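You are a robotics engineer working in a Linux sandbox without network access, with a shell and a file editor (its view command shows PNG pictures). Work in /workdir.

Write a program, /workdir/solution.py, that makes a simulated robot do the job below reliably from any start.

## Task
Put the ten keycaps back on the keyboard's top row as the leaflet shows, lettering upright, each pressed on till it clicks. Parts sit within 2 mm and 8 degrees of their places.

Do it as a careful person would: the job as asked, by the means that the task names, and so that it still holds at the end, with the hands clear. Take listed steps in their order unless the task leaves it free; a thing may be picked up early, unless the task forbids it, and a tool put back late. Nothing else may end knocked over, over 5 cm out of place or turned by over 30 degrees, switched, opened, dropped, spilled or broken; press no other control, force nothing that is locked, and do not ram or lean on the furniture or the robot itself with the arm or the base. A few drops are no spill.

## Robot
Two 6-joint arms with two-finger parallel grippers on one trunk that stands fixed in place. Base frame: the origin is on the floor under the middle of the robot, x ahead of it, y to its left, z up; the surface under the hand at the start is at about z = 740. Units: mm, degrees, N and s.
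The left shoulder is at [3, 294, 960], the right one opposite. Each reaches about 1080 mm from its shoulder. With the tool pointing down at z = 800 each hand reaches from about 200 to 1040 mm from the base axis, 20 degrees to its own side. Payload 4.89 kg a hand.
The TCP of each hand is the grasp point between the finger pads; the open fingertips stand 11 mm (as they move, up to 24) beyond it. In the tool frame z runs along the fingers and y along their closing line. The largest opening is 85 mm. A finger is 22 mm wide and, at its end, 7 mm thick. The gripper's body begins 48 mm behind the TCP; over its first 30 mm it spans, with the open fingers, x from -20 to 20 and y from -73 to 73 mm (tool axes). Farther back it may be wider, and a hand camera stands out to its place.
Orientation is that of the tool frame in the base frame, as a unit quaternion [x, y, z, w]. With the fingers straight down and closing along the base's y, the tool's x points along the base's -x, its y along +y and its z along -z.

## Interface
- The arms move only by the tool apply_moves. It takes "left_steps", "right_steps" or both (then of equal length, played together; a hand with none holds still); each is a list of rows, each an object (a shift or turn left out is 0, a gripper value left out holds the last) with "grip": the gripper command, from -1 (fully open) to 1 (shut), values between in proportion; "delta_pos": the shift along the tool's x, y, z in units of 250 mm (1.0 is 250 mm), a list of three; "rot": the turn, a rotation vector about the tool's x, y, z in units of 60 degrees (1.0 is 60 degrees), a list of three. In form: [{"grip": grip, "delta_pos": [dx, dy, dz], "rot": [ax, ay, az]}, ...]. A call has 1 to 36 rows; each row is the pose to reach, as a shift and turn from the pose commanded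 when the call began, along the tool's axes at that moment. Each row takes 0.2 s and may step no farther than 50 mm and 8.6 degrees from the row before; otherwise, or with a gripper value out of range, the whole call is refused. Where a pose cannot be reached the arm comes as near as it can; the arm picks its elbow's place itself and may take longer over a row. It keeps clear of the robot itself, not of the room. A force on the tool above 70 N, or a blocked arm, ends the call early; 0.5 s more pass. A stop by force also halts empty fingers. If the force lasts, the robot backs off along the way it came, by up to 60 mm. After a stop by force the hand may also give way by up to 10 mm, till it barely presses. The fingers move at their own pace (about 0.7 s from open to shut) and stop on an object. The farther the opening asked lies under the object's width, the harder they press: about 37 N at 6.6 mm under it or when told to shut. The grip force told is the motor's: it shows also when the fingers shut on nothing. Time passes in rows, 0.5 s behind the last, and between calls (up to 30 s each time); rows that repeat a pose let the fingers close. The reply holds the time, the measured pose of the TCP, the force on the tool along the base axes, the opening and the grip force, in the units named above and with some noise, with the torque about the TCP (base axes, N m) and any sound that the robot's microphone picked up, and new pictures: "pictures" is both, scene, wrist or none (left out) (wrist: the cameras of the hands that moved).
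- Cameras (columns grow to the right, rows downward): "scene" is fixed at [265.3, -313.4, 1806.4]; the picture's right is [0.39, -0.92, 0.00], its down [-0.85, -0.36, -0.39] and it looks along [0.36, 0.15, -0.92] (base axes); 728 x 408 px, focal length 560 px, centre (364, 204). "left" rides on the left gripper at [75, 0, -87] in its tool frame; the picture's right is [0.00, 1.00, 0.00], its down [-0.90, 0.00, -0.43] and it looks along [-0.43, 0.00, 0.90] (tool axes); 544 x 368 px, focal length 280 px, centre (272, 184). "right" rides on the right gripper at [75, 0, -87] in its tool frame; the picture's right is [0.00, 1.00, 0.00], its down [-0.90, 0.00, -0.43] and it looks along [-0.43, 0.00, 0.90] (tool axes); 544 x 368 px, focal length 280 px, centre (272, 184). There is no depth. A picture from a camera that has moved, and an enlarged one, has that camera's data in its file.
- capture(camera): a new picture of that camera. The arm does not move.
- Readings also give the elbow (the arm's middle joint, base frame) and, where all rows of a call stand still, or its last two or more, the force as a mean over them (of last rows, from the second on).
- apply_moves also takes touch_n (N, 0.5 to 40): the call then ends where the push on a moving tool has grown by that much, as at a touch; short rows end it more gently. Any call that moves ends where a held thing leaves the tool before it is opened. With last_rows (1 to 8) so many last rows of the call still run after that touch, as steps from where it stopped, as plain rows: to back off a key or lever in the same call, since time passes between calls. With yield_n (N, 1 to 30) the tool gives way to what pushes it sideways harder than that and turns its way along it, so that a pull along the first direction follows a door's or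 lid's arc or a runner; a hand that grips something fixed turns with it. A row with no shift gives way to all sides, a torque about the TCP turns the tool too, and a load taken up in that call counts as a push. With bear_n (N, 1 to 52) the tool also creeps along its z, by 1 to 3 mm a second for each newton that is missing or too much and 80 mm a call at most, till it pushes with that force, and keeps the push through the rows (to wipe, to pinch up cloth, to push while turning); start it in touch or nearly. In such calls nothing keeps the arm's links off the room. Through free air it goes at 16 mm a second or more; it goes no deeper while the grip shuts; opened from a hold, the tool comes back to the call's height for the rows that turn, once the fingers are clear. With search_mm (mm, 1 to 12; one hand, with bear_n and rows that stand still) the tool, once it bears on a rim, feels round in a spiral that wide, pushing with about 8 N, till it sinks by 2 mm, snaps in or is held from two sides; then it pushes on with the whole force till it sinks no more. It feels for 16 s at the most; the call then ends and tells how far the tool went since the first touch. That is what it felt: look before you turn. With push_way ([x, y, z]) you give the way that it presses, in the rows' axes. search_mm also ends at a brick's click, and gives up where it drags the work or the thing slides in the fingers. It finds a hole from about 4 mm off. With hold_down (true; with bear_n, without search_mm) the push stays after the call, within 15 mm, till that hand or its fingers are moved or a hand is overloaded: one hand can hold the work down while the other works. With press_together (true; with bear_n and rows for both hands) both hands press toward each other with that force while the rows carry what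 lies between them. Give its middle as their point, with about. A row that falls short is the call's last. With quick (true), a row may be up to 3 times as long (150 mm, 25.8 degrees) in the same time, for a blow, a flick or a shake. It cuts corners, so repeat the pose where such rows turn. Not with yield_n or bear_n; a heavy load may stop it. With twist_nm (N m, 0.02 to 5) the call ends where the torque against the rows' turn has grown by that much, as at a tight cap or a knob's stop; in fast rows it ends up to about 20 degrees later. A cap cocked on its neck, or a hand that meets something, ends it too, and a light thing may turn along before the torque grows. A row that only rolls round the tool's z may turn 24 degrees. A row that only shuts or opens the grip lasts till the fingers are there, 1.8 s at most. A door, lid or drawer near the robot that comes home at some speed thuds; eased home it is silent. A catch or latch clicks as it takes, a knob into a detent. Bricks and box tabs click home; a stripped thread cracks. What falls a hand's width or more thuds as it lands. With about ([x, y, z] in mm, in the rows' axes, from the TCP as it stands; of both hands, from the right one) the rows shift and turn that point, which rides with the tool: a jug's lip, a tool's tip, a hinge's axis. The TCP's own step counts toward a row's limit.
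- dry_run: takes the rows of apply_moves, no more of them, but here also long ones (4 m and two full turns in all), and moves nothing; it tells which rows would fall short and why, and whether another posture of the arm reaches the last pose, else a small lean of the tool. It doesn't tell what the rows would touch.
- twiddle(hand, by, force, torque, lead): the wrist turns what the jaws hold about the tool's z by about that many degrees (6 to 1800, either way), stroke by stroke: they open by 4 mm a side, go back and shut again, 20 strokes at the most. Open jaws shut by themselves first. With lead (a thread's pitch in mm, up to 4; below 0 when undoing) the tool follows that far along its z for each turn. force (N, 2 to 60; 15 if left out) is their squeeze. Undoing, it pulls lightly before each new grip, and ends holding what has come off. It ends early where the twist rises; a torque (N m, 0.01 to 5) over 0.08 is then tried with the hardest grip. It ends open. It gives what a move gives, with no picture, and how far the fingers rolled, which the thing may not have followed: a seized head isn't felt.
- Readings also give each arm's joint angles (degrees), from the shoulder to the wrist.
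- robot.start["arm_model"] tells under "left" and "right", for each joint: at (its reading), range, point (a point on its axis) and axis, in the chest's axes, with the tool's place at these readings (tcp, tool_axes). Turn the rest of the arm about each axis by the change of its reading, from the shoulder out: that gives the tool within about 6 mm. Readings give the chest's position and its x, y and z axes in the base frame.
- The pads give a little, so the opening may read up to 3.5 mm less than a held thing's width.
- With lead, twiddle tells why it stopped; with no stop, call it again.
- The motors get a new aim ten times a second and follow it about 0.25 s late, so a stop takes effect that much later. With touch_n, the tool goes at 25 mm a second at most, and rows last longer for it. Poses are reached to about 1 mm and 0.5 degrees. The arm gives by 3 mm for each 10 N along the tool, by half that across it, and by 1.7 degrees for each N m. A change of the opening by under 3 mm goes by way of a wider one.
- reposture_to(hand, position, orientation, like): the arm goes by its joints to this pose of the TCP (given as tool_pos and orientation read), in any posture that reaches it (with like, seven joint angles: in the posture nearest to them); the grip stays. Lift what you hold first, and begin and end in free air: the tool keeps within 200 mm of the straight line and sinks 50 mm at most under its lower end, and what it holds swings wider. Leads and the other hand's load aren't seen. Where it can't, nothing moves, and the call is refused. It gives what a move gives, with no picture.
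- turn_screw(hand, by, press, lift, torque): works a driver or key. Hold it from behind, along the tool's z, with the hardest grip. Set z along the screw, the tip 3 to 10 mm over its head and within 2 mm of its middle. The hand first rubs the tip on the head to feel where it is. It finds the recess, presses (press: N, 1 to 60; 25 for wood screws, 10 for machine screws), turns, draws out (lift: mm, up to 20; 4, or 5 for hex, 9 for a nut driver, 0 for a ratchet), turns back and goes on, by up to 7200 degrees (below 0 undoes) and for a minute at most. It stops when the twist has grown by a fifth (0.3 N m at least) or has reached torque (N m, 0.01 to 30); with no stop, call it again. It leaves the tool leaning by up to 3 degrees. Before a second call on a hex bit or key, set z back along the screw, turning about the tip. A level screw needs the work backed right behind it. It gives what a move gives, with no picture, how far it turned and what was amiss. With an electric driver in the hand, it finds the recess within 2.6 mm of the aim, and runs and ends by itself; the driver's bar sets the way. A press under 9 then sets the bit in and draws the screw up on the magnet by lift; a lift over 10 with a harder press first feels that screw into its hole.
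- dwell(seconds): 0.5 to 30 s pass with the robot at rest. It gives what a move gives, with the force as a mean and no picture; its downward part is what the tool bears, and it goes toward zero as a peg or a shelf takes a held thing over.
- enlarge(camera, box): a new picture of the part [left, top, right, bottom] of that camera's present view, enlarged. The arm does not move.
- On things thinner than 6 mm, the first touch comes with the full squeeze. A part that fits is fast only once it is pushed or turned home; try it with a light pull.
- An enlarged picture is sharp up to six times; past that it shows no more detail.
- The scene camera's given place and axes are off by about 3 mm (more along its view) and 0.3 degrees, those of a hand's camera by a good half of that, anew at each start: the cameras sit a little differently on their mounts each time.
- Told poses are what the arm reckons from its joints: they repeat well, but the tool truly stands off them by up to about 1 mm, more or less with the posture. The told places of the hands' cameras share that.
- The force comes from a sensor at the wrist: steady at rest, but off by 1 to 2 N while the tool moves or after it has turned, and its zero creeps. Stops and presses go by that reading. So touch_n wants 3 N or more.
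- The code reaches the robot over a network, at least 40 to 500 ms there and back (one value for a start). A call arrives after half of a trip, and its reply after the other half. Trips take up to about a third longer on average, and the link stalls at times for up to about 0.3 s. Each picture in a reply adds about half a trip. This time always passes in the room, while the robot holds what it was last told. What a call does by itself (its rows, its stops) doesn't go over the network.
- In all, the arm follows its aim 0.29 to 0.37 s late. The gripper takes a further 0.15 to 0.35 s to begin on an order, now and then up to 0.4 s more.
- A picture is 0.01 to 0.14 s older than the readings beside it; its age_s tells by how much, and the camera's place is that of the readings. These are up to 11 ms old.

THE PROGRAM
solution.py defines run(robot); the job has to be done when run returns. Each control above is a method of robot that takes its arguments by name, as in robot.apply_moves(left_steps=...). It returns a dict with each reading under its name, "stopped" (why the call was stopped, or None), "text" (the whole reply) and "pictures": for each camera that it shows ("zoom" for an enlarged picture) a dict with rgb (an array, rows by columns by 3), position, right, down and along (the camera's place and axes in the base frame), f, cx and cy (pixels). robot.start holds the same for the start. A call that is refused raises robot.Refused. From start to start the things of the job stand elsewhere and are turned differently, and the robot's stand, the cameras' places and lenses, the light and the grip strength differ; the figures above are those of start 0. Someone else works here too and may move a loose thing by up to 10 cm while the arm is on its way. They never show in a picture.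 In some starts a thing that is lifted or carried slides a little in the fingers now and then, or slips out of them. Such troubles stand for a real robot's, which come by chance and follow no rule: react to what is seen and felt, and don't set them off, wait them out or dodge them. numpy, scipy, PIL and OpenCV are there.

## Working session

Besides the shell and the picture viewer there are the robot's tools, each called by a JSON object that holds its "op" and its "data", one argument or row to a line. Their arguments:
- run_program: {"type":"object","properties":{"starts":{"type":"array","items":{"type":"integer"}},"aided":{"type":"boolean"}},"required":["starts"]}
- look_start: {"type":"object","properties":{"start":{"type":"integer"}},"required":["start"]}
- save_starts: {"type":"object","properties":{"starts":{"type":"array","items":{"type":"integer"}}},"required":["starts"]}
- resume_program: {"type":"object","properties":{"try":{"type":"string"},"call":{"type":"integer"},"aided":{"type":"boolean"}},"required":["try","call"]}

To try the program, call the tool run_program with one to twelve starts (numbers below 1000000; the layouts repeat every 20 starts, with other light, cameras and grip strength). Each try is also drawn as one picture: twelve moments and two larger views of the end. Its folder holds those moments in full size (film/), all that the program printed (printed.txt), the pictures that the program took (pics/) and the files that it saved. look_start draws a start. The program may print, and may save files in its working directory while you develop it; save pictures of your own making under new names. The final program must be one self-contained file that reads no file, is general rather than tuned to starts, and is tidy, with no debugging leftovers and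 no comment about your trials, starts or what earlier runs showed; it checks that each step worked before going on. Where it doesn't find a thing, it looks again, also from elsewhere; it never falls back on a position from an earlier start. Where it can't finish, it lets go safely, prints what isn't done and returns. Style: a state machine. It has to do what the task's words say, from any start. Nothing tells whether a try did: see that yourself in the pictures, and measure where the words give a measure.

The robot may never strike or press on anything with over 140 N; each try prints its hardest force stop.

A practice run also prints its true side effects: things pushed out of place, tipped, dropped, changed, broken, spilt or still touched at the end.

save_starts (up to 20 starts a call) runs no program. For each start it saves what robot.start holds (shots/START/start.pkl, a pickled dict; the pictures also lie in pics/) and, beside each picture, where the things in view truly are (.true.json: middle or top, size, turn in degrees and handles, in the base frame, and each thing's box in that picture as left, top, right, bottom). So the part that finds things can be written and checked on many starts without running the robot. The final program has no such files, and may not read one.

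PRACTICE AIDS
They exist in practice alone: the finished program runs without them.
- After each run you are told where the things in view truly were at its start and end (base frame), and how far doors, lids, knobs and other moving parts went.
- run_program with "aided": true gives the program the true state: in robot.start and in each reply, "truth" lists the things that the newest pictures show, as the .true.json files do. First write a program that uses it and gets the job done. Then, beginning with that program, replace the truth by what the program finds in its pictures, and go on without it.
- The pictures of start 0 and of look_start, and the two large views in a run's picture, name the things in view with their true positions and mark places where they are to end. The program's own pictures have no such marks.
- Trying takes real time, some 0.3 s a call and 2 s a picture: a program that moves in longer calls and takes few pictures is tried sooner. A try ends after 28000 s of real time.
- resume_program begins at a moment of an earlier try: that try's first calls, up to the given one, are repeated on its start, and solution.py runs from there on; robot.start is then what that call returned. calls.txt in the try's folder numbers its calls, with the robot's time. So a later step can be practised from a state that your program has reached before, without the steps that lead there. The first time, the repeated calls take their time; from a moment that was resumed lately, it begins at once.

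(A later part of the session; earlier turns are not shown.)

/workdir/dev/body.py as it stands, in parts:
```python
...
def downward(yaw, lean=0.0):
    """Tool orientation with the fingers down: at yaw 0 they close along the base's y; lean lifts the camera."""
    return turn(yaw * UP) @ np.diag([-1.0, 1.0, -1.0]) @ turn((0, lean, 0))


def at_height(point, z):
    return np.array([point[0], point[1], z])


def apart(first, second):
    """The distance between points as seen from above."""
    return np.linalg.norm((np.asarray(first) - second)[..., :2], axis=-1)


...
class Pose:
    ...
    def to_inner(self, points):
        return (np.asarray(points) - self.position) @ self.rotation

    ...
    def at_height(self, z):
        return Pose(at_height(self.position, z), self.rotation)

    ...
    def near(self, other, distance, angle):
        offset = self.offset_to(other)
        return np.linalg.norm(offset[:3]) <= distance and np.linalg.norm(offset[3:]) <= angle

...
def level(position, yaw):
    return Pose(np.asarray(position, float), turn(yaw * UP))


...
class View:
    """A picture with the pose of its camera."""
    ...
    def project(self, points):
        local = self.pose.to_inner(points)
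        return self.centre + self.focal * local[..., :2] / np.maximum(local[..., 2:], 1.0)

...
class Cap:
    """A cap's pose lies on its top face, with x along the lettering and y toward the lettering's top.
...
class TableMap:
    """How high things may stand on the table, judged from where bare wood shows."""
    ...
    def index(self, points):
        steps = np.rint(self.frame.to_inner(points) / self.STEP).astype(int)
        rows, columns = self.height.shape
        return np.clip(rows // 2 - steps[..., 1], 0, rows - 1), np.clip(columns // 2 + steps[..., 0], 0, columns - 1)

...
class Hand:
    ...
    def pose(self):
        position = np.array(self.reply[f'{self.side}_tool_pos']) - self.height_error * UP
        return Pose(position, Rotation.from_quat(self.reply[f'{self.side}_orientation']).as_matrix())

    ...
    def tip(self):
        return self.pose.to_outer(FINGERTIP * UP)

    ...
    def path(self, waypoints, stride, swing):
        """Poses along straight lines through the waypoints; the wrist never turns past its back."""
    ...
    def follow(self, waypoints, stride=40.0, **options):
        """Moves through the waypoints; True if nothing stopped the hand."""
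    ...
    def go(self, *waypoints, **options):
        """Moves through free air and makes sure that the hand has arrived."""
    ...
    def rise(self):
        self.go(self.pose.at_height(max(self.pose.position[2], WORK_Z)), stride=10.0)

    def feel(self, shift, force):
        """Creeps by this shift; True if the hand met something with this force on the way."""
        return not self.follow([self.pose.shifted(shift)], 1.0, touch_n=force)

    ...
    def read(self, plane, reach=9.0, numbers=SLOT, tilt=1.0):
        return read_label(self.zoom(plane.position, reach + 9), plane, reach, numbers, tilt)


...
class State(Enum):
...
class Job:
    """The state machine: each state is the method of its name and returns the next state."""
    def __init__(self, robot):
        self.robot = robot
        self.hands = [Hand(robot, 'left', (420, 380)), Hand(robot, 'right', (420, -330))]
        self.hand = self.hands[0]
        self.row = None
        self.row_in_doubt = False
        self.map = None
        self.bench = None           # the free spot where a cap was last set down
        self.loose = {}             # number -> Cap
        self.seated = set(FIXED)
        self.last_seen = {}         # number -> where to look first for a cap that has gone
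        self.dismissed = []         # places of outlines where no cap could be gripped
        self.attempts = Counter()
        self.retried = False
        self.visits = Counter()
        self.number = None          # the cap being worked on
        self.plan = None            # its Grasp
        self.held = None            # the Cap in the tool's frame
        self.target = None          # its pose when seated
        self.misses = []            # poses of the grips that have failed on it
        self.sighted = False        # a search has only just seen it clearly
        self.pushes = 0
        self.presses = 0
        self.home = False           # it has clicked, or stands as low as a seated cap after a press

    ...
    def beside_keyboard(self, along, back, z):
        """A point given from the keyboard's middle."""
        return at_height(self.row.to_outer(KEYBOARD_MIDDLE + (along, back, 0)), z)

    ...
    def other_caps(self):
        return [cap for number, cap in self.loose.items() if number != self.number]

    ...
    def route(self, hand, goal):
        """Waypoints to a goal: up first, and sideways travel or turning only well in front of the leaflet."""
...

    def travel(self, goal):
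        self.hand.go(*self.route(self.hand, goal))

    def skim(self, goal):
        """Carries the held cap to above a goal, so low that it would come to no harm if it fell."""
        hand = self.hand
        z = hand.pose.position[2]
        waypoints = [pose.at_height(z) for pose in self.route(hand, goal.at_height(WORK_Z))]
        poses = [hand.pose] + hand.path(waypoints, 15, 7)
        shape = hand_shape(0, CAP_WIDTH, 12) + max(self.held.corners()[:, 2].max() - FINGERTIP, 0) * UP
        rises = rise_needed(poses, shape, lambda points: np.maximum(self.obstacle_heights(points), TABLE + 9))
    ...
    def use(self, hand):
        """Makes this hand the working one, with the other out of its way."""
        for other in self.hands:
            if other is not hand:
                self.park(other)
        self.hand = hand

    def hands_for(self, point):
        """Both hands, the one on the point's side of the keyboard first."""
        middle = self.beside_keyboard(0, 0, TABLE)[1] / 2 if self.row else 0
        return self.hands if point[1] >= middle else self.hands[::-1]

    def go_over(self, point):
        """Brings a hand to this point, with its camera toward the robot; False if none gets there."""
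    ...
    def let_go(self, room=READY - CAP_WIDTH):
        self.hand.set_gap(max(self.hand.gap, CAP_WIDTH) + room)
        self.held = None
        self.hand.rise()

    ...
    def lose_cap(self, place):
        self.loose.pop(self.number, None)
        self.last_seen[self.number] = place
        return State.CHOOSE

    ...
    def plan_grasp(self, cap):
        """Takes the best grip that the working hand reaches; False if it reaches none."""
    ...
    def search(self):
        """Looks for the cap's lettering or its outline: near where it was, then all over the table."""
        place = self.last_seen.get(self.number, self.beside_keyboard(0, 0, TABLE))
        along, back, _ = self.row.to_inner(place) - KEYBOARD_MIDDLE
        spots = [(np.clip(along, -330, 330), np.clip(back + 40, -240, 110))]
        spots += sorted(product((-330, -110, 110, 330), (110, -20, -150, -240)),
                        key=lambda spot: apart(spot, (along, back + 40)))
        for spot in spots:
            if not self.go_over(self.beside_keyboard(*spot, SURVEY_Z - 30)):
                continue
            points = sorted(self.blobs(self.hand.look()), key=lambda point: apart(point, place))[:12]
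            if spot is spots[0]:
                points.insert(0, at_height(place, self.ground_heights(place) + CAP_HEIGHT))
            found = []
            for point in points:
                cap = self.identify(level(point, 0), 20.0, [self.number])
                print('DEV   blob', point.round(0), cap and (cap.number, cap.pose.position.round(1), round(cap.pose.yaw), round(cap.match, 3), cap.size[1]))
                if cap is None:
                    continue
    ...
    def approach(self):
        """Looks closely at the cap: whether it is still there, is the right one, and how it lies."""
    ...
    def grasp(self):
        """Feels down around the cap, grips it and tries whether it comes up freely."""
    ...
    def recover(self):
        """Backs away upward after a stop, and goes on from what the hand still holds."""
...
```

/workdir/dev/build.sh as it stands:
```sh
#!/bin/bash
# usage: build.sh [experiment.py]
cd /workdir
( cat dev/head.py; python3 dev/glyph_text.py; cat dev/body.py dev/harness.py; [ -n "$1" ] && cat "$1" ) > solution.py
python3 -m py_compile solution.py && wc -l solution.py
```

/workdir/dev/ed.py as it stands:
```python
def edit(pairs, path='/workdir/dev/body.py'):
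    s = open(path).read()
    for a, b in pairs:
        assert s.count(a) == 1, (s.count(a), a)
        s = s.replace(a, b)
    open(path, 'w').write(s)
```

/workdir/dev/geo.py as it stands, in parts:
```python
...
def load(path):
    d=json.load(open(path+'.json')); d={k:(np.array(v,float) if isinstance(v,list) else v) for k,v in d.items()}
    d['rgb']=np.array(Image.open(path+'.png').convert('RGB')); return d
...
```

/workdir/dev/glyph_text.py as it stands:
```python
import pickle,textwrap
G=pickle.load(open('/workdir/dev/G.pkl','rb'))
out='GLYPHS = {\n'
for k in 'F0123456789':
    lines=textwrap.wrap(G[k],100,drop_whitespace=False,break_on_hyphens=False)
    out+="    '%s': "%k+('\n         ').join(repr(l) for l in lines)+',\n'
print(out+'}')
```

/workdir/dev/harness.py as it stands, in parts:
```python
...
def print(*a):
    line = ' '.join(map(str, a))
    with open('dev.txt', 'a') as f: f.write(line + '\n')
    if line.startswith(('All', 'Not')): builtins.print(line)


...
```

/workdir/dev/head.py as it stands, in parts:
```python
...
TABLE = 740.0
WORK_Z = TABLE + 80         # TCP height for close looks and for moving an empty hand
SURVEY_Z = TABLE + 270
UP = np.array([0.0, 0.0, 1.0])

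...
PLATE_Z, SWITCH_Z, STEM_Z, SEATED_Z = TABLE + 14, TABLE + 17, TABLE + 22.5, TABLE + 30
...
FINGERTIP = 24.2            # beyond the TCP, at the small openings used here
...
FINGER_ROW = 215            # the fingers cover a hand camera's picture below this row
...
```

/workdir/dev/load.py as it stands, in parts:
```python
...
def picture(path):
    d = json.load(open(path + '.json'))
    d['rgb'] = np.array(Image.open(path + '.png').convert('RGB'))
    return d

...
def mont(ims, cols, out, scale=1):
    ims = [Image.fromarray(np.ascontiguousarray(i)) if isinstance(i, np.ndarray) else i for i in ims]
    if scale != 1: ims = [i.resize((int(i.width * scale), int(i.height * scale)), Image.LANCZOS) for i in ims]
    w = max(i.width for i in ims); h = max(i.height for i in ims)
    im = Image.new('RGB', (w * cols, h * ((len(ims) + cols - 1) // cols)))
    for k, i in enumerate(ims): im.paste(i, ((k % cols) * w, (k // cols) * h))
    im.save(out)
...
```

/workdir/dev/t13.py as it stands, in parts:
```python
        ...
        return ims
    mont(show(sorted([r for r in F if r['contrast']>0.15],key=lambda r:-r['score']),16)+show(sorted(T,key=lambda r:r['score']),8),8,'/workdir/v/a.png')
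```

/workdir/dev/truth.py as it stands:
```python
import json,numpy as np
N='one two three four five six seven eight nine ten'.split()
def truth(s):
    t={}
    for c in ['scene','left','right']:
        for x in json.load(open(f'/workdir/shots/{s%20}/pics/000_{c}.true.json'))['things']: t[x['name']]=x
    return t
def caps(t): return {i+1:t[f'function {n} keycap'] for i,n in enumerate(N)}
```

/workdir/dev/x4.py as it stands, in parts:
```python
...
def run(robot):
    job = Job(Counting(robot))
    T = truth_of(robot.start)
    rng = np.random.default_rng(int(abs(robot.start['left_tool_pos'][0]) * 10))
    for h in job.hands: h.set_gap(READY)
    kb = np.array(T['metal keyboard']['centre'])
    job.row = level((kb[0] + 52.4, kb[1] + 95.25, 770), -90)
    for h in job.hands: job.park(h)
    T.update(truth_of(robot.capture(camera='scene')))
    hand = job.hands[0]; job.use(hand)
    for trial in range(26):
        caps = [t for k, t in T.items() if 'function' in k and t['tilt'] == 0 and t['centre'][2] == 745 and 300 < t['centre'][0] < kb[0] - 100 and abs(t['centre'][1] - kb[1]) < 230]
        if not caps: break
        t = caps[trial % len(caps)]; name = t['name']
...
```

```bash
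cd /workdir && ls runs/032_start214 && ls runs/032_start214/pics | wc -l && ls runs/032_start214/pics | head -8 && cat dev/load.py && sed -n 100,175p runs/032_start214/calls.txt | tr '\n' ';'
```

```text
calls.txt
film
film.png
pics
printed.txt
solution.py
832
000_left.json
000_left.png
000_right.json
000_right.png
000_scene.json
000_scene.png
007_left.json
007_left.png
"""Offline access to the solution's classes, the checkpoints and the pictures of a run."""
import json, glob, pickle, os, subprocess
import numpy as np, cv2
from PIL import Image
src = open('/workdir/dev/head.py').read() + subprocess.check_output(['python3', '/workdir/dev/glyph_text.py'], text=True) + open('/workdir/dev/body.py').read() + open('/workdir/dev/harness.py').read()
exec(compile(src, 'sol_src', 'exec'))

def picture(path):
    d = json.load(open(path + '.json'))
    d['rgb'] = np.array(Image.open(path + '.png').convert('RGB'))
    return d

def checkpoints(run_name):
    f = open(f'/workdir/runs/{run_name}/checkpoints.pkl', 'rb'); out = []
    while True:
        try: out.append(pickle.load(f)[:2])
        except EOFError: return out

def mont(ims, cols, out, scale=1):
    ims = [Image.fromarray(np.ascontiguousarray(i)) if isinstance(i, np.ndarray) else i for i in ims]
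    if scale != 1: ims = [i.resize((int(i.width * scale), int(i.height * scale)), Image.LANCZOS) for i in ims]
    w = max(i.width for i in ims); h = max(i.height for i in ims)
    im = Image.new('RGB', (w * cols, h * ((len(ims) + cols - 1) // cols)))
    for k, i in enumerate(ims): im.paste(i, ((k % cols) * w, (k // cols) * h))
    im.save(out)
import builtins; print = builtins.print
100 119.5 s dry_run;101 123.1 s apply_moves;102 123.2 s enlarge;103 124.1 s dry_run;104 125.5 s apply_moves;105 128.3 s apply_moves;106 131.9 s apply_moves;107 133.5 s apply_moves;108 135.5 s apply_moves;109 136.9 s apply_moves;110 141.9 s apply_moves;111 144.3 s apply_moves;112 144.5 s enlarge;113 144.8 s enlarge;114 146.4 s apply_moves;115 146.5 s enlarge;116 147.9 s apply_moves;117 151.8 s apply_moves;118 153.4 s apply_moves;119 155.2 s apply_moves;120 155.3 s enlarge;121 160.5 s apply_moves;122 161.7 s apply_moves;123 162.1 s dry_run;124 165.7 s apply_moves;125 165.8 s enlarge;126 166.5 s dry_run;127 170.7 s apply_moves;128 170.8 s capture;129 171.1 s enlarge;130 171.4 s enlarge;131 171.8 s enlarge;132 172.2 s enlarge;133 172.5 s enlarge;134 172.8 s enlarge;135 173.1 s enlarge;136 173.5 s enlarge;137 173.8 s enlarge;138 174.1 s enlarge;139 174.5 s enlarge;140 174.8 s enlarge;141 175.1 s enlarge;142 175.7 s dry_run;143 179.9 s apply_moves;144 180.1 s enlarge;145 180.5 s dry_run;146 184.9 s apply_moves;147 185.1 s capture;148 185.3 s enlarge;149 185.8 s enlarge;150 186.1 s enlarge;151 186.4 s enlarge;152 186.8 s enlarge;153 187.1 s enlarge;154 187.4 s enlarge;155 187.8 s enlarge;156 188.1 s enlarge;157 188.4 s enlarge;158 188.8 s enlarge;159 189.2 s dry_run;160 191.8 s apply_moves;161 192.0 s capture;162 192.2 s enlarge;163 192.7 s enlarge;164 193.0 s enlarge;165 193.4 s enlarge;166 193.7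 s enlarge;167 194.1 s enlarge;168 194.4 s dry_run;169 197.8 s apply_moves;170 198.0 s capture;171 198.2 s enlarge;172 198.7 s enlarge;173 199.0 s enlarge;174 199.3 s enlarge;175 199.7 s enlarge;
```

View /workdir/runs/032_start214/film.png

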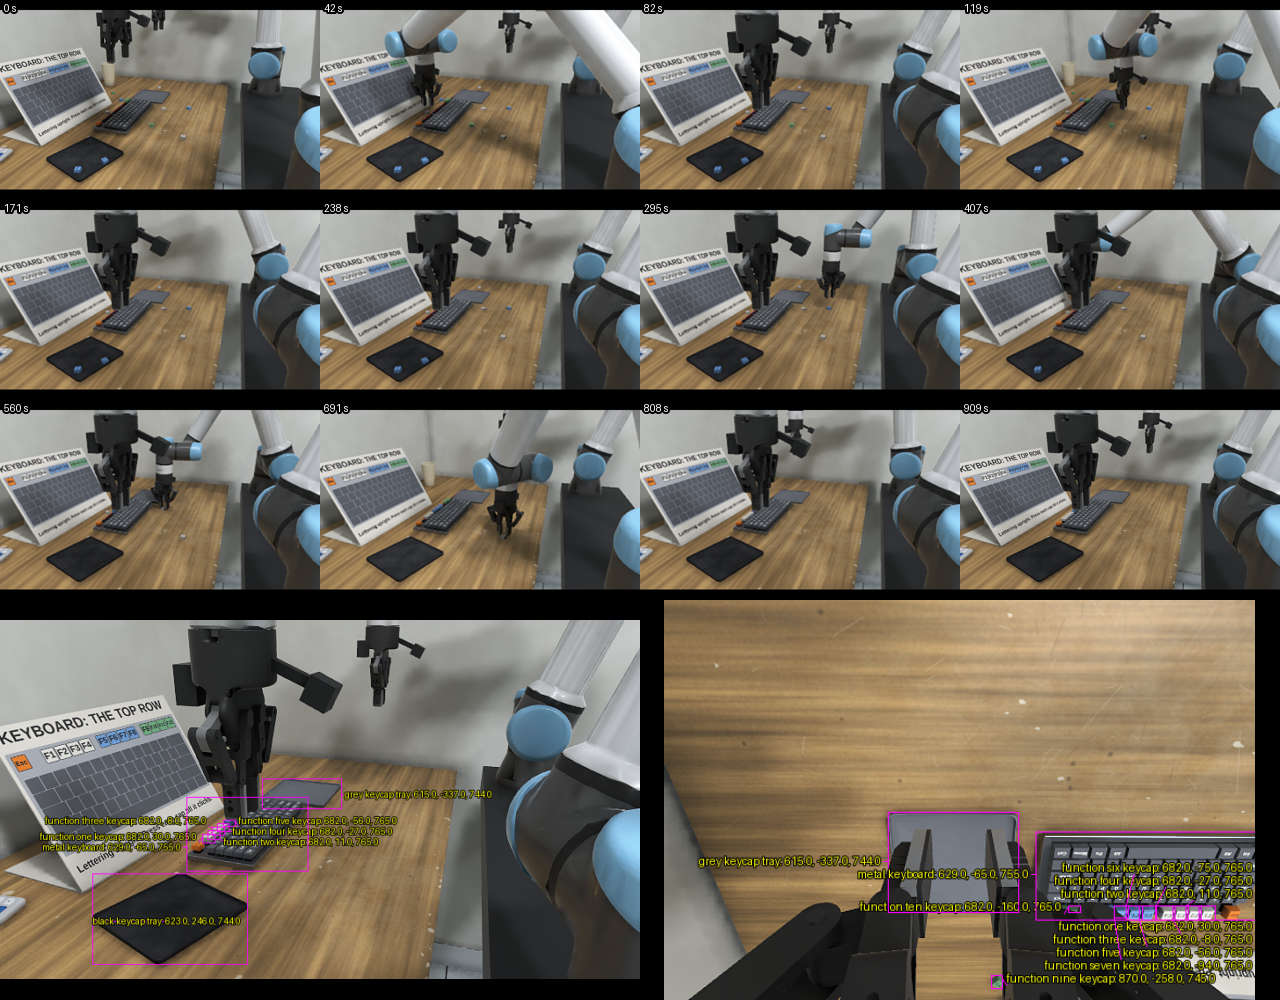

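```bash
cd /workdir && cat > dev/t14.py <<'EOF'
exec(open('/workdir/dev/load.py').read())
exec(open('/workdir/dev/truth.py').read())
d='/workdir/runs/032_start214/pics/'
calls={int(l.split()[0]):l.split()[-1] for l in open('/workdir/runs/032_start214/calls.txt') if l.split()[0].isdigit()}
ims=[]; views=[]
for f in sorted(glob.glob(d+'*.json')):
    b=os.path.basename(f)[:-5]; n=int(b.split('_')[0])
    if 'zoom' in b or 'scene' in b or n==0 or n>330: continue
    v=View(picture(f[:-5]),np.zeros(6))
    px=v.project(np.array([870,-258,750.])); p0=v.project(np.array([832,-320,750.]))
    print(b, v.pose.position.round(), 'new', px.round(), 'old', p0.round())
    views.append((n,v))
    if 0<px[0]<544 and 0<px[1]<368 and v.pose.position[0]>600:
        im=v.rgb.copy(); cv2.circle(im,tuple(np.int32(px)),14,(255,0,255),1); cv2.circle(im,tuple(np.int32(p0)),14,(255,255,0),1)
        cv2.line(im,(0,FINGER_ROW),(544,FINGER_ROW),(255,0,0),1); cv2.putText(im,b,(5,15),0,0.5,(255,255,255),1); ims.append(im)
mont(ims[:6],3,'/workdir/v/a.png')
P=[]
for s in range(20):
    t=truth(s); kb=np.array(t['metal keyboard']['centre'])
    P+=[np.array(c['centre'])-kb for c in caps(t).values()]
    if 'leaflet' in t: print(s,'leaflet',np.array(t['leaflet']['centre'])-kb,t['leaflet']['size'],t['leaflet']['yaw'],t['leaflet'].get('foot_top_z'))
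P=np.array(P); print(P.min(0),P.max(0)); print(P[np.argsort(-P[:,0])[:14]])
EOF
python3 dev/t14.py
```

```text
007_left [ 614.   -1. 1098.] new [102. 238.] old [ 53. 217.]
012_right [ 604. -114.  978.] new [146. 308.] old [ 82. 283.]
016_right [ 681. -188.  919.] new [-163. -127.] old [-171. -376.]
019_right [ 605. -114.  908.] new [112. 370.] old [ 29. 342.]
023_right [680. -39. 918.] new [487. 326.] old [427. 370.]
038_left [609.  -9. 977.] new [ 53. 304.] old [-16. 279.]
042_left [683. -84. 917.] new [-422. -668.] old [ -584. -1458.]
045_left [608. -10. 907.] new [ -1. 367.] old [-92. 339.]
049_left [682.  66. 917.] new [454. 398.] old [405. 429.]
064_right [ 663.  -66. 1098.] new [138. 208.] old [ 87. 184.]
076_left [ 664.  205. 1099.] new [-51. 206.] old [-110.  182.]
081_left [ 514.  204. 1097.] new [ -6. 285.] old [-55. 268.]
087_left [ 355.  205. 1097.] new [ 31. 351.] old [-10. 337.]
093_right [ 354. -337. 1098.] new [313. 349.] old [281. 336.]
098_right [ 514. -335. 1099.] new [320. 286.] old [283. 268.]
103_right [ 664. -337. 1098.] new [325. 210.] old [283. 186.]
152_right [ 663. -322. 1067.] new [319. 220.] old [273. 195.]
172_right [ 663. -321. 1068.] new [319. 220.] old [273. 195.]
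187_right [ 664. -396. 1068.] new [375. 221.] old [331. 196.]
196_right [ 663. -177. 1067.] new [212. 221.] old [161. 195.]
212_right [ 533. -396. 1068.] new [362. 292.] old [323. 273.]
224_right [ 536. -176. 1069.] new [219. 293.] old [175. 274.]
237_left [ 665.   44. 1066.] new [ 45. 221.] old [-14. 195.]
251_right [ 404. -396. 1068.] new [352. 346.] old [318. 332.]
257_right [ 403. -176. 1068.] new [224. 347.] old [185. 333.]
264_left [ 534.   44. 1068.] new [ 76. 292.] old [ 26. 273.]
281_right [ 314. -396. 1068.] new [347. 378.] old [315. 365.]
286_right [ 314. -176. 1068.] new [228. 380.] old [192. 367.]
293_left [ 403.   45. 1067.] new [ 99. 346.] old [ 56. 331.]
305_left [ 665.  263. 1066.] new [-121.  222.] old [-187.  196.]
312_left [ 313.   46. 1066.] new [111. 377.] old [ 72. 364.]
318_left [ 536.  263. 1067.] new [-68. 292.] old [-123.  273.]
326_left [ 404.  264. 1067.] new [-28. 347.] old [-75. 332.]
0 leaflet [251. -16. 118.] [420.0, 193.0, 265.0] -90.0 [740.0, 1005.0]
1 leaflet [279. -16. 118.] [420.0, 193.0, 265.0] -87.0 [740.0, 1005.0]
2 leaflet [256.  20. 118.] [420.0, 193.0, 265.0] -91.0 [740.0, 1005.0]
3 leaflet [261.  83. 118.] [420.0, 193.0, 265.0] -95.0 [740.0, 1005.0]
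7 leaflet [264. -99. 118.] [420.0, 193.0, 265.0] -88.0 [740.0, 1005.0]
9 leaflet [281. -41. 118.] [420.0, 193.0, 265.0] -92.0 [740.0, 1005.0]
14 leaflet [245.  89. 118.] [420.0, 193.0, 265.0] -95.0 [740.0, 1005.0]
15 leaflet [267.  55. 118.] [420.0, 193.0, 265.0] -93.0 [740.0, 1005.0]
16 leaflet [272. -25. 118.] [420.0, 193.0, 265.0] -84.0 [740.0, 1005.0]
17 leaflet [263.  40. 118.] [420.0, 193.0, 265.0] -90.0 [740.0, 1005.0]
18 leaflet [266.  85. 118.] [420.0, 193.0, 265.0] -93.0 [740.0, 1005.0]
19 leaflet [270.  45. 118.] [420.0, 193.0, 265.0] -85.0 [740.0, 1005.0]
[-273. -442.  -10.] [227. 440.  -6.]
[[ 227.  249.  -10.]
 [ 219.  307.  -10.]
 [ 205. -241.  -10.]
 [ 202. -255.  -10.]
 [ 199.  280.  -10.]
 [ 193. -272.  -10.]
 [ 192.  326.  -10.]
 [ 181. -173.  -10.]
 [ 180. -283.  -10.]
 [ 178. -347.  -10.]
 [ 177. -348.  -10.]
 [ 177.  384.  -10.]
 [ 177. -349.  -10.]
 [ 174. -338.  -10.]]
```

View /workdir/v/a.png

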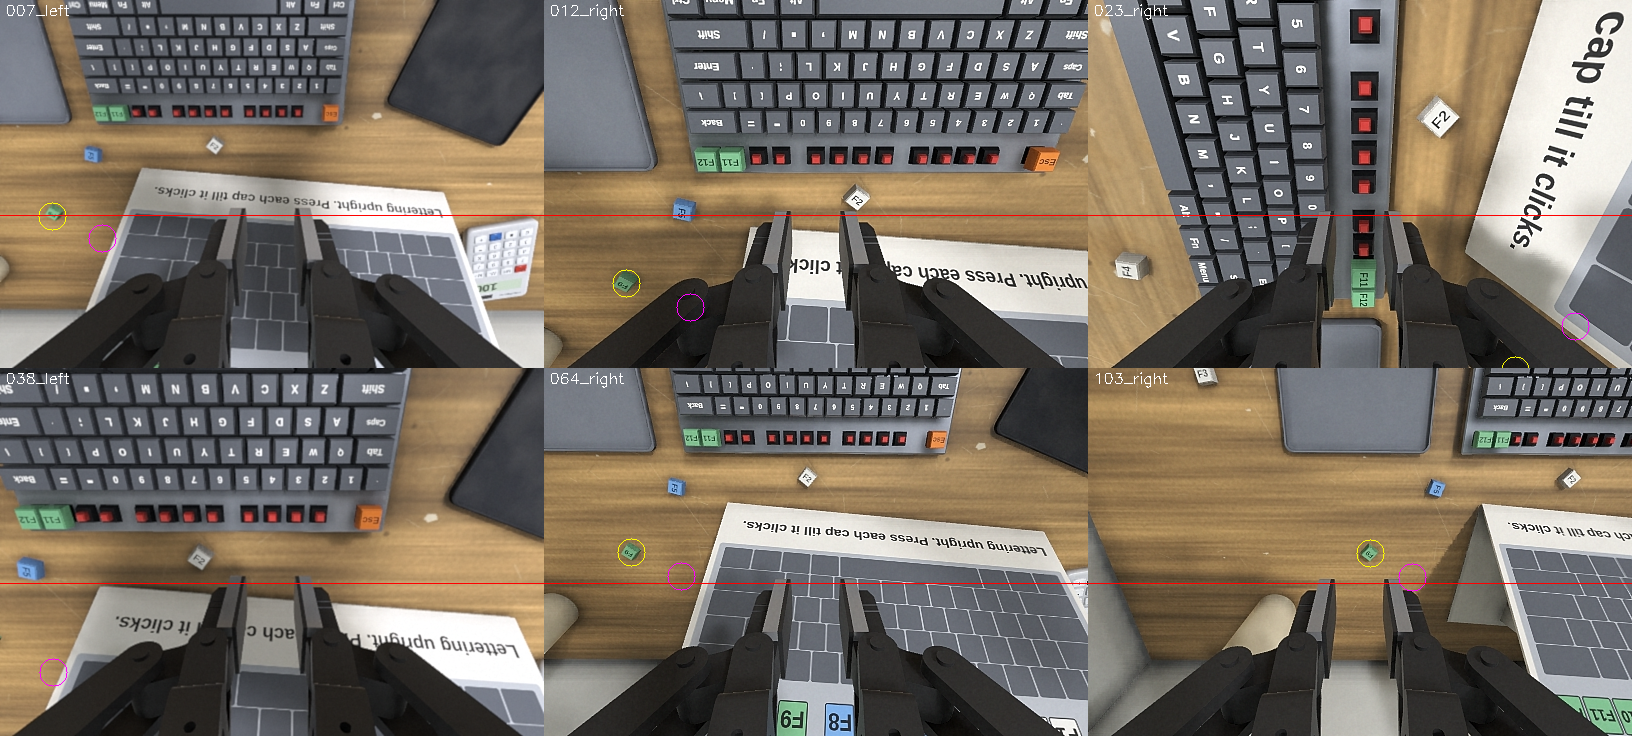

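```bash
cd /workdir && cat > dev/t15.py <<'EOF'
exec(open('/workdir/dev/load.py').read())
exec(open('/workdir/dev/truth.py').read())
ims=[]
for s in (214,211,216,210):
    d=f'/workdir/runs/032_start{s}/pics/'
    t=truth(s); kb=np.array(t['metal keyboard']['centre'])
    views=[]
    for f in sorted(glob.glob(d+'*.json')):
        b=os.path.basename(f)[:-5]; n=int(b.split('_')[0])
        if 'zoom' in b or 'scene' in b or n<50 or n>115: continue
        v=View(picture(f[:-5]),np.zeros(6))
        if v.pose.position[2]>1090: views.append(v)
    row=level((kb[0]+52.4,kb[1]+95.25,SEATED_Z),-90)
    m=TableMap(row,views)
    im=cv2.cvtColor(np.uint8(np.clip(np.sqrt(m.height)*15+30*(m.height>0),0,255)),cv2.COLOR_GRAY2RGB)
    for k in range(-400,401,100):
        cv2.line(im,(0,210-k//2),(640,210-k//2),(0,90,0),1); cv2.putText(im,str(k),(2,208-k//2),0,0.35,(0,255,0),1)
    for k in range(-600,601,100): cv2.line(im,(320+k//2,0),(320+k//2,420),(0,90,0),1)
    for c in caps(t).values():
        r,cc=m.index(np.array(c['centre'])); cv2.circle(im,(int(cc),int(r)),4,(255,255,0),1)
    if s==214:
        r,cc=m.index(np.array([870,-258,745.])); cv2.circle(im,(int(cc),int(r)),4,(255,0,255),1)
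    ims.append(im); print(s,len(views))
mont(ims,2,'/workdir/v/a.png')
EOF
python3 dev/t15.py
```

```text
214 7
211 7
216 7
210 7
```

View /workdir/v/a.png

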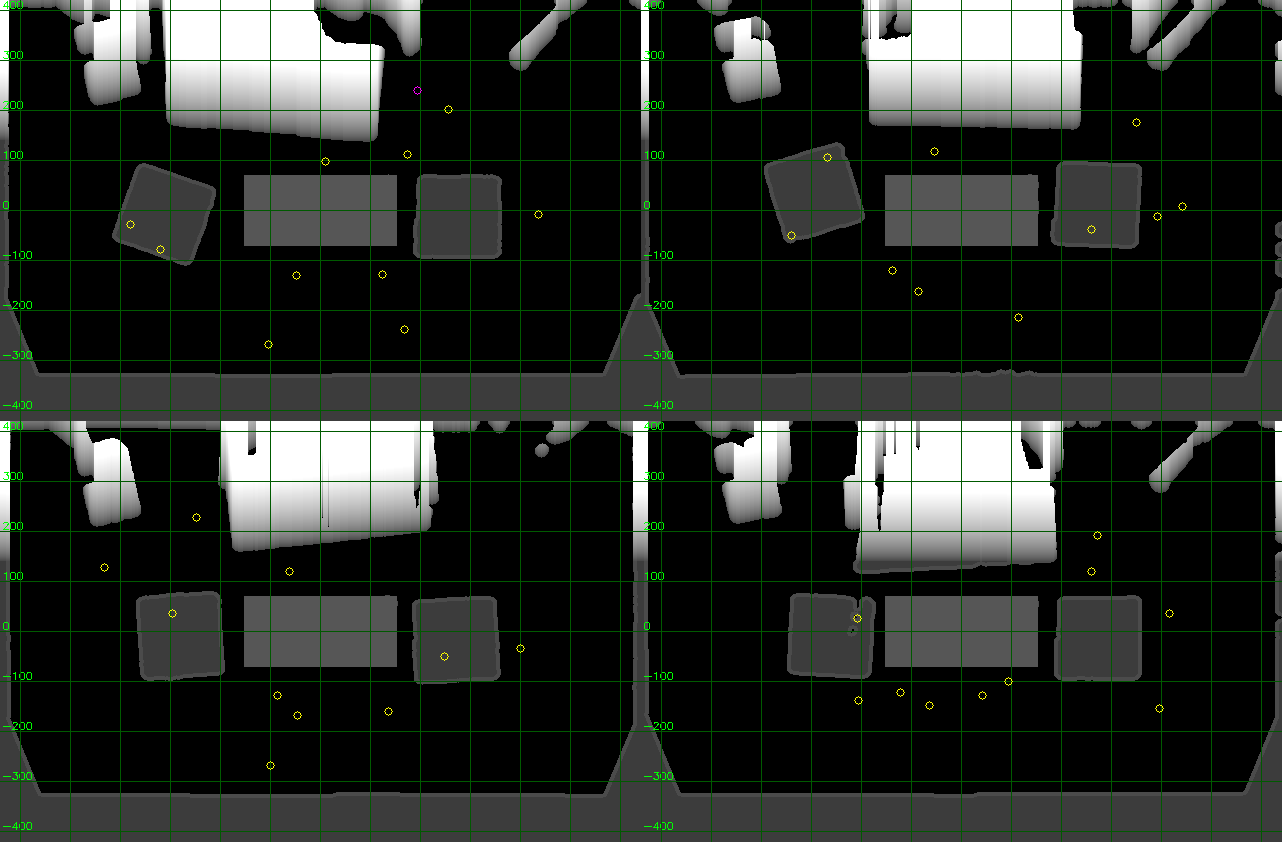

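```bash
cd /workdir && cat > dev/e_final3.py <<'EOF'
import sys; sys.path.insert(0,'/workdir/dev')
from ed import edit
edit([
("SURVEY_Z = TABLE + 270\n", "CLEAR_Z = TABLE + 180       # for passing over a mug\nSURVEY_Z = TABLE + 270\n"),
], '/workdir/dev/head.py')
edit([
("""    def travel(self, goal):
        self.hand.go(*self.route(self.hand, goal))
""", """    def travel(self, goal):
        \"\"\"Takes the empty hand to a goal; among the tall things at the back, it comes down from above by feel.\"\"\"
        hand = self.hand
        far_back = self.row and self.row.to_inner(goal.position)[1] > 100
        if far_back and goal.position[2] < CLEAR_Z and not hand.pose.near(goal, 15, 15):
            hand.go(*self.route(hand, goal.at_height(CLEAR_Z)))
            hand.go(goal, stride=5.0, touch_n=6)
        else:
            hand.go(*self.route(hand, goal))
"""),
("""        spots = [(np.clip(along, -330, 330), np.clip(back + 40, -240, 110))]
        spots += sorted(product((-330, -110, 110, 330), (110, -20, -150, -240)),
                        key=lambda spot: apart(spot, (along, back + 40)))
        for spot in spots:
            if not self.go_over(self.beside_keyboard(*spot, SURVEY_Z - 30)):
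                continue
""", """        spots = [(np.clip(along, -330, 330), np.clip(back + 40, -240, 200))]
        spots += sorted([*product((-330, -110, 110, 330), (110, -20, -150, -240)), (-330, 200), (330, 200)],
                        key=lambda spot: apart(spot, (along, back + 40)))
        for spot in spots:
            over_leaflet = max(spot[1] - 110, 0)
            if not self.go_over(self.beside_keyboard(*spot, SURVEY_Z - 30 + over_leaflet)):
                continue
"""),
("""            self.held = None
            self.lose_cap(place)
""", """            self.held = None
            self.lose_cap(place)
        elif self.plan:
            self.misses.append(self.plan.pose)
"""),
])
EOF
python3 dev/e_final3.py
python3 - <<'EOF'
exec(open('/workdir/dev/truth.py').read())
for s in (0,7,9,14,11,10):
    t=truth(s); kb=np.array(t['metal keyboard']['centre'])
    for k in t:
        if 'keycap' not in k: print(s,k,np.array(t[k]['centre'])-kb*(k!='metal keyboard'),t[k]['size'],t[k]['yaw'],t[k].get('handles'))
EOF
sed -n 1,77p dev/inject.py
```

```text
0 metal keyboard [ 680. -115.  755.] [304.0, 140.0, 30.0] -90.0 None
0 latte mug [ 310. -410.   52.] [120.0, 84.0, 135.0] -60.0 [[1018.0, -573.0, 822.0]]
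0 leaflet [251. -16. 118.] [420.0, 193.0, 265.0] -90.0 None
7 metal keyboard [630. -65. 755.] [304.0, 140.0, 30.0] -90.0 None
7 leaflet [264. -99. 118.] [420.0, 193.0, 265.0] -88.0 None
7 latte mug [ 310. -410.   52.] [120.0, 84.0, 135.0] -60.0 [[968.0, -523.0, 822.0]]
7 calculator [290. 420.  -5.] [100.0, 145.0, 20.0] -78.0 None
9 latte mug [ 310. -410.   52.] [120.0, 84.0, 135.0] -60.0 [[918.0, -473.0, 822.0]]
9 calculator [290. 420.  -5.] [100.0, 145.0, 20.0] -78.0 None
9 leaflet [281. -41. 118.] [420.0, 193.0, 265.0] -92.0 None
9 metal keyboard [580. -15. 755.] [304.0, 140.0, 30.0] -90.0 None
14 metal keyboard [630. -65. 755.] [304.0, 140.0, 30.0] -90.0 None
14 leaflet [245.  89. 118.] [420.0, 193.0, 265.0] -95.0 None
14 latte mug [ 310. -410.   52.] [120.0, 84.0, 135.0] -60.0 [[968.0, -523.0, 822.0]]
11 metal keyboard [ 730. -115.  755.] [304.0, 140.0, 30.0] -90.0 None
10 metal keyboard [680. -15. 755.] [304.0, 140.0, 30.0] -90.0 None
10 latte mug [ 310. -410.   52.] [120.0, 84.0, 135.0] -60.0 [[1018.0, -473.0, 822.0]]


WORDS = 'zero one two three four five six seven eight nine ten'.split()
PLACES = ['keys', 'lane', 'lane', 'lane', 'slot', 'front', 'back', 'tray', 'caps', 'end']
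_skim, _outline = Job.skim, find_outline
_state = {'drops': Counter(), 'rng': None, 'job': None, 'truth': {}}

def skim_and_drop(job, goal):
    rng, hand = _state['rng'], job.hand
    if _state['drops'][job.number] >= 1 or job.held.number is None or rng.random() > 0.8:
        return _skim(job, goal)
    _state['drops'][job.number] += 1
    kind = rng.choice(PLACES)
    x = {'keys': (rng.uniform(-40, 230), rng.uniform(-110, -25)), 'lane': (rng.uniform(-40, 230), rng.uniform(-25, 8)),
         'slot': (SLOT[job.number] + rng.uniform(-10, 25), rng.uniform(-18, 8)), 'front': (rng.uniform(-40, 230), rng.uniform(-145, -125)),
         'back': (rng.uniform(-40, 230), rng.uniform(18, 35)), 'tray': (95 + rng.choice([-1, 1]) * rng.uniform(175, 215), rng.uniform(-140, -20)),
         'end': (95 + rng.choice([-1, 1]) * rng.uniform(150, 172), rng.uniform(-120, 10))}.get(kind)
    if x is None:
        near = [job.row.to_inner(c.pose.position)[:2] for c in job.other_caps()]
        near = [p for p in near if p[1] < 0 and abs(p[0] - 95) < 220] or [np.array([95, -200])]
        x = near[rng.integers(len(near))] + rng.uniform(-14, 14, 2)
    p = job.row.to_outer((*x, 0))
    floor = float(job.obstacle_heights(p + grid(15, 15, 5)).max())
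    up = Pose(at_height(p, WORK_Z + 30), downward(90))
    lean = fingertips_at(at_height(p, floor + rng.uniform(18, 34)), downward(90 + rng.uniform(-20, 20), rng.uniform(46, 57)))
    if not hand.reaches(up, lean.shifted(30 * UP), lean):
        return _skim(job, goal)
    job.travel(up)
    hand.go(lean.shifted(30 * UP), lean)
    hand.set_gap(30)
    hand.go(lean.shifted(40 * UP), up)
    hand.look()
    print('INJECT', job.number, kind, np.round(x), '->', describe(job))
    raise Interrupted('injected')

def describe(job):
    t = _state['truth'].get(f'function {WORDS[job.number]} keycap')
    return t and (job.row.to_inner(t['centre']).round().tolist(), 'z', t['centre'][2], 'tilt', t['tilt'], 'yaw', t['yaw'])

def logged_outline(view, around, reach):
    logged_outline.raw = True
    cap = _outline(view, around, reach)
    job = _state['job']
    near = [(apart(t['centre'], cap.pose.position), k, t) for k, t in _state['truth'].items() if 'keycap' in k and 'function' in k]
    d, k, t = min(near, key=lambda r: r[0], default=(99, '', None))
    with open('outlines.pkl', 'ab') as f:
        pickle.dump(dict(view=view, around=around, reach=reach, score=cap.match, contrast=cap.contrast, pos=cap.pose.position, d=d, truth=t, row=job.row, seated=set(job.seated), number=job.number), f)
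    return cap if accept_outline(cap.match, cap.contrast) else None

def accept_outline(score, contrast):
    return score > 0.5 and contrast > 0.22

class Watching(Counting):
    def __getattr__(self, name):
        f = Counting.__getattr__(self, name)
        def call(**k):
            r = f(**k)
            if name in ('capture', 'enlarge'): _state['truth'].update({t['name']: t for t in r.get('truth', [])})
            return r
        return call

_choose = Job.choose
def choose_logged(job):
    if job.number and job.number not in job.seated: print('DEV   truth', describe(job))
    return _choose(job)

def install(job):
    global find_outline
    _state['job'] = job
    _state['rng'] = np.random.default_rng(int(job.robot.start['pictures']['scene']['rgb'].sum()) if 'scene' in job.robot.start['pictures'] else 1)
    Job.skim, Job.choose = skim_and_drop, choose_logged
    find_outline = logged_outline

def run(robot):
    job = Job(Watching(robot))
    install(job)
    job.run()
```

```bash
cd /workdir && cat > dev/x7.py <<'EOF'


# (along, back) targets, and the direction of the stale belief, keyed by the keyboard's x and y
PLANS = {
    (630, -65): [((335, 262), (-30, -90)), ((165, 270), (60, -75)), ((400, 212), (-50, -80)), ((-345, 200), (-30, -90)), ((540, 40), (-95, 0)), ((60, -312), (0, 95))],
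    (680, -115): [((310, 300), (-10, -95)), ((420, 215), (-80, -50)), ((-265, 320), (-30, -90)), ((-330, 262), (10, -95)), ((20, 130), (0, -30)), ((-535, -50), (95, 0))],
    (580, -15): [((350, 235), (-50, -80)), ((-215, 290), (-60, -70)), ((300, 310), (20, -95)), ((-400, 195), (0, -95)), ((0, 160), (60, -60)), ((-250, -310), (0, 95))],
}

def shift_caps(job):
    middle = job.beside_keyboard(0, 0, TABLE)
    key = min(PLANS, key=lambda k: apart(np.array(k, float), middle[:2]))
    for number, (target, stale) in zip(range(10, 0, -1), PLANS[key]):
        point = job.beside_keyboard(*target, TABLE)
        job.number = number
        if number not in job.loose or min(apart(c.pose.position, point) for c in job.other_caps()) < 28: continue
        job.misses.clear()
        hand = job.hands_for(point)[0]
        job.use(hand)
        if not job.plan_grasp(job.loose[number]):
            print('INJECT skip (reach)', number); continue
        try:
            if job.approach() is not State.GRASP or job.grasp() is State.CHOOSE:
                print('INJECT skip', number); continue
            hand.rise()
            yaw = float(np.random.default_rng(number).uniform(-25, 25))
            high = Pose(at_height(point, CLEAR_Z), downward(yaw))
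            hand.go(*job.route(hand, high))
            hand.follow([high.at_height(TABLE + FINGERTIP + 12)], stride=5.0, touch_n=4)
            hand.feel(-20 * UP, 4)
            print('INJECT', number, target, 'tip', hand.tip.round())
            job.let_go()
            hand.go(hand.pose.at_height(CLEAR_Z))
            job.loose[number] = Cap(number, level(job.beside_keyboard(*np.add(target, stale), TABLE + 10), 0))
        except Interrupted as e:
            print('INJECT trouble', e); job.recover()
    job.number = None

_feel_table = Job.feel_table
def feel_table(job):
    state = _feel_table(job)
    shift_caps(job)
    return state
Job.feel_table = feel_table
EOF
dev/build.sh dev/x7.py
```

```text
1339 solution.py
```

{"op": "run_program", "data": {
  "starts": [14,0,9],
  "aided": true
}}

```text
start 14: the program ran to its end; ended at 1146 s after 619 calls; force stops 0; side effects: none; picture: runs/033_start14/film.png
truly, at the start (base frame, mm): function one keycap middle [361.0, 38.0, 745.0], turned 77.0 degrees; function two keycap middle [728.0, -75.0, 745.0], turned 51.0 degrees; function three keycap middle [622.0, -500.0, 745.0], turned 100.0 degrees; function four keycap middle [503.0, -190.0, 745.0], turned 77.0 degrees; function five keycap middle [742.0, -238.0, 745.0], turned -16.0 degrees; function six keycap middle [602.0, 315.0, 749.0], turned -70.0 degrees; function seven keycap middle [552.0, 254.0, 749.0], turned 54.0 degrees; function eight keycap middle [392.0, -234.0, 745.0], turned -48.0 degrees; function nine keycap middle [832.0, -320.0, 745.0], turned -130.0 degrees; function ten keycap middle [500.0, -17.0, 745.0], turned 105.0 degrees; grey keycap tray middle [615.0, -337.0, 744.0], turned -90.0 degrees; metal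 keyboard middle [630.0, -65.0, 755.0], turned -90.0 degrees; black keycap tray middle [623.0, 246.0, 744.0], turned -109.0 degrees; leaflet middle [875.0, 24.0, 873.0], turned -95.0 degrees; latte mug middle [940.0, -475.0, 807.0], turned -60.0 degrees
truly, at the end (base frame, mm): function one keycap middle [361.0, 38.0, 745.0], turned 77.0 degrees; function two keycap middle [728.0, -75.0, 745.0], turned 51.0 degrees; function three keycap middle [622.0, -500.0, 745.0], turned 100.0 degrees; function four keycap middle [503.0, -190.0, 745.0], turned 77.0 degrees; function five keycap middle [318.0, -125.0, 745.0], turned 15.0 degrees; function six keycap middle [753.0, -199.0, 745.0], turned -22.0 degrees; function seven keycap middle [552.0, 254.0, 749.0], turned 54.0 degrees; function eight keycap middle [846.0, -474.0, 745.0], turned -5.0 degrees; function nine keycap middle [683.0, -141.0, 765.0], turned -90.0 degrees; function ten keycap middle [683.0, -160.0, 765.0], turned -90.0 degrees; grey keycap tray middle [615.0, -337.0, 744.0], turned -90.0 degrees; black keycap tray middle [623.0, 246.0, 744.0], turned -109.0 degrees; metal keyboard middle [630.0, -65.0, 755.0], turned -90.0 degrees
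Not done: F1, F2, F3, F4, F5, F6, F7, F8 not seated.

start 0: the program ran to its end; ended at 1316 s after 1074 calls; force stops 0; side effects: none; picture: runs/033_start0/film.png
truly, at the start (base frame, mm): function one keycap middle [559.0, -124.0, 745.0], turned -163.0 degrees; function two keycap middle [487.0, -397.0, 745.0], turned 40.0 degrees; function three keycap middle [797.0, -360.0, 745.0], turned 147.0 degrees; function four keycap middle [800.0, -11.0, 745.0], turned -79.0 degrees; function five keycap middle [785.0, -319.0, 745.0], turned -109.0 degrees; function six keycap middle [872.0, 211.0, 745.0], turned 179.0 degrees; function seven keycap middle [709.0, 95.0, 745.0], turned -162.0 degrees; function eight keycap middle [657.0, -546.0, 745.0], turned -176.0 degrees; function nine keycap middle [858.0, -462.0, 745.0], turned 29.0 degrees; function ten keycap middle [821.0, 123.0, 745.0], turned 125.0 degrees; grey keycap tray middle [665.0, -387.0, 744.0], turned -90.0 degrees; black keycap tray middle [635.0, 199.0, 744.0], turned -91.0 degrees; metal keyboard middle [680.0, -115.0, 755.0], turned -90.0 degrees; latte mug middle [990.0, -525.0, 807.0], turned -60.0 degrees; leaflet middle [931.0, -131.0, 873.0], turned -90.0 degrees
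truly, at the end (base frame, mm): function one keycap middle [731.0, -20.0, 765.0], turned -90.0 degrees; function two keycap middle [731.0, -39.0, 765.0], turned -90.0 degrees; function three keycap middle [731.0, -58.0, 765.0], turned -90.0 degrees; function four keycap middle [732.0, -77.0, 765.0], turned -90.0 degrees; function five keycap middle [732.0, -105.0, 765.0], turned -90.0 degrees; function six keycap middle [732.0, -124.0, 765.0], turned -89.0 degrees; function seven keycap middle [732.0, -143.0, 765.0], turned -90.0 degrees; function eight keycap middle [732.0, -162.0, 765.0], turned -90.0 degrees; function nine keycap middle [732.0, -191.0, 765.0], turned -90.0 degrees; function ten keycap middle [732.0, -210.0, 765.0], turned -90.0 degrees; grey keycap tray middle [665.0, -387.0, 744.0], turned -90.0 degrees; black keycap tray middle [635.0, 199.0, 744.0], turned -91.0 degrees; metal keyboard middle [679.0, -115.0, 755.0], turned -90.0 degrees
All ten keycaps are seated.

start 9: the program ran to its end; ended at 1027 s after 532 calls; force stops 0; side effects: none; picture: runs/033_start9/film.png
truly, at the start (base frame, mm): function one keycap middle [591.0, 396.0, 745.0], turned 40.0 degrees; function two keycap middle [719.0, -8.0, 745.0], turned 35.0 degrees; function three keycap middle [418.0, -138.0, 745.0], turned 62.0 degrees; function four keycap middle [697.0, -259.0, 745.0], turned 55.0 degrees; function five keycap middle [408.0, -289.0, 745.0], turned 14.0 degrees; function six keycap middle [677.0, 102.0, 745.0], turned -148.0 degrees; function seven keycap middle [577.0, 305.0, 749.0], turned 9.0 degrees; function eight keycap middle [430.0, 42.0, 745.0], turned -41.0 degrees; function nine keycap middle [711.0, -63.0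, 745.0], turned 124.0 degrees; function ten keycap middle [400.0, -13.0, 745.0], turned 16.0 degrees; black keycap tray middle [565.0, 257.0, 744.0], turned -90.0 degrees; grey keycap tray middle [565.0, -287.0, 744.0], turned -90.0 degrees; latte mug middle [890.0, -425.0, 807.0], turned -60.0 degrees; calculator middle [870.0, 405.0, 750.0], turned -78.0 degrees; leaflet middle [861.0, -56.0, 873.0], turned -92.0 degrees; metal keyboard middle [580.0, -15.0, 755.0], turned -90.0 degrees
truly, at the end (base frame, mm): function one keycap middle [591.0, 396.0, 745.0], turned 40.0 degrees; function two keycap middle [719.0, -8.0, 745.0], turned 35.0 degrees; function three keycap middle [418.0, -138.0, 745.0], turned 62.0 degrees; function four keycap middle [697.0, -259.0, 745.0], turned 55.0 degrees; function five keycap middle [408.0, -289.0, 745.0], turned 14.0 degrees; function six keycap middle [677.0, 102.0, 745.0], turned -148.0 degrees; function seven keycap middle [775.0, 384.0, 745.0], turned 6.0 degrees; function eight keycap middle [887.0, -322.0, 745.0], turned -7.0 degrees; function nine keycap middle [633.0, -91.0, 765.0], turned -90.0 degrees; function ten keycap middle [816.0, -369.0, 745.0], turned 28.0 degrees; grey keycap tray middle [565.0, -287.0, 744.0], turned -90.0 degrees; black keycap tray middle [565.0, 257.0, 744.0], turned -90.0 degrees; metal keyboard middle [580.0, -15.0, 755.0], turned -90.0 degrees
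Not done: F1, F2, F3, F4, F5, F6, F7, F8, F10 not seated.
```

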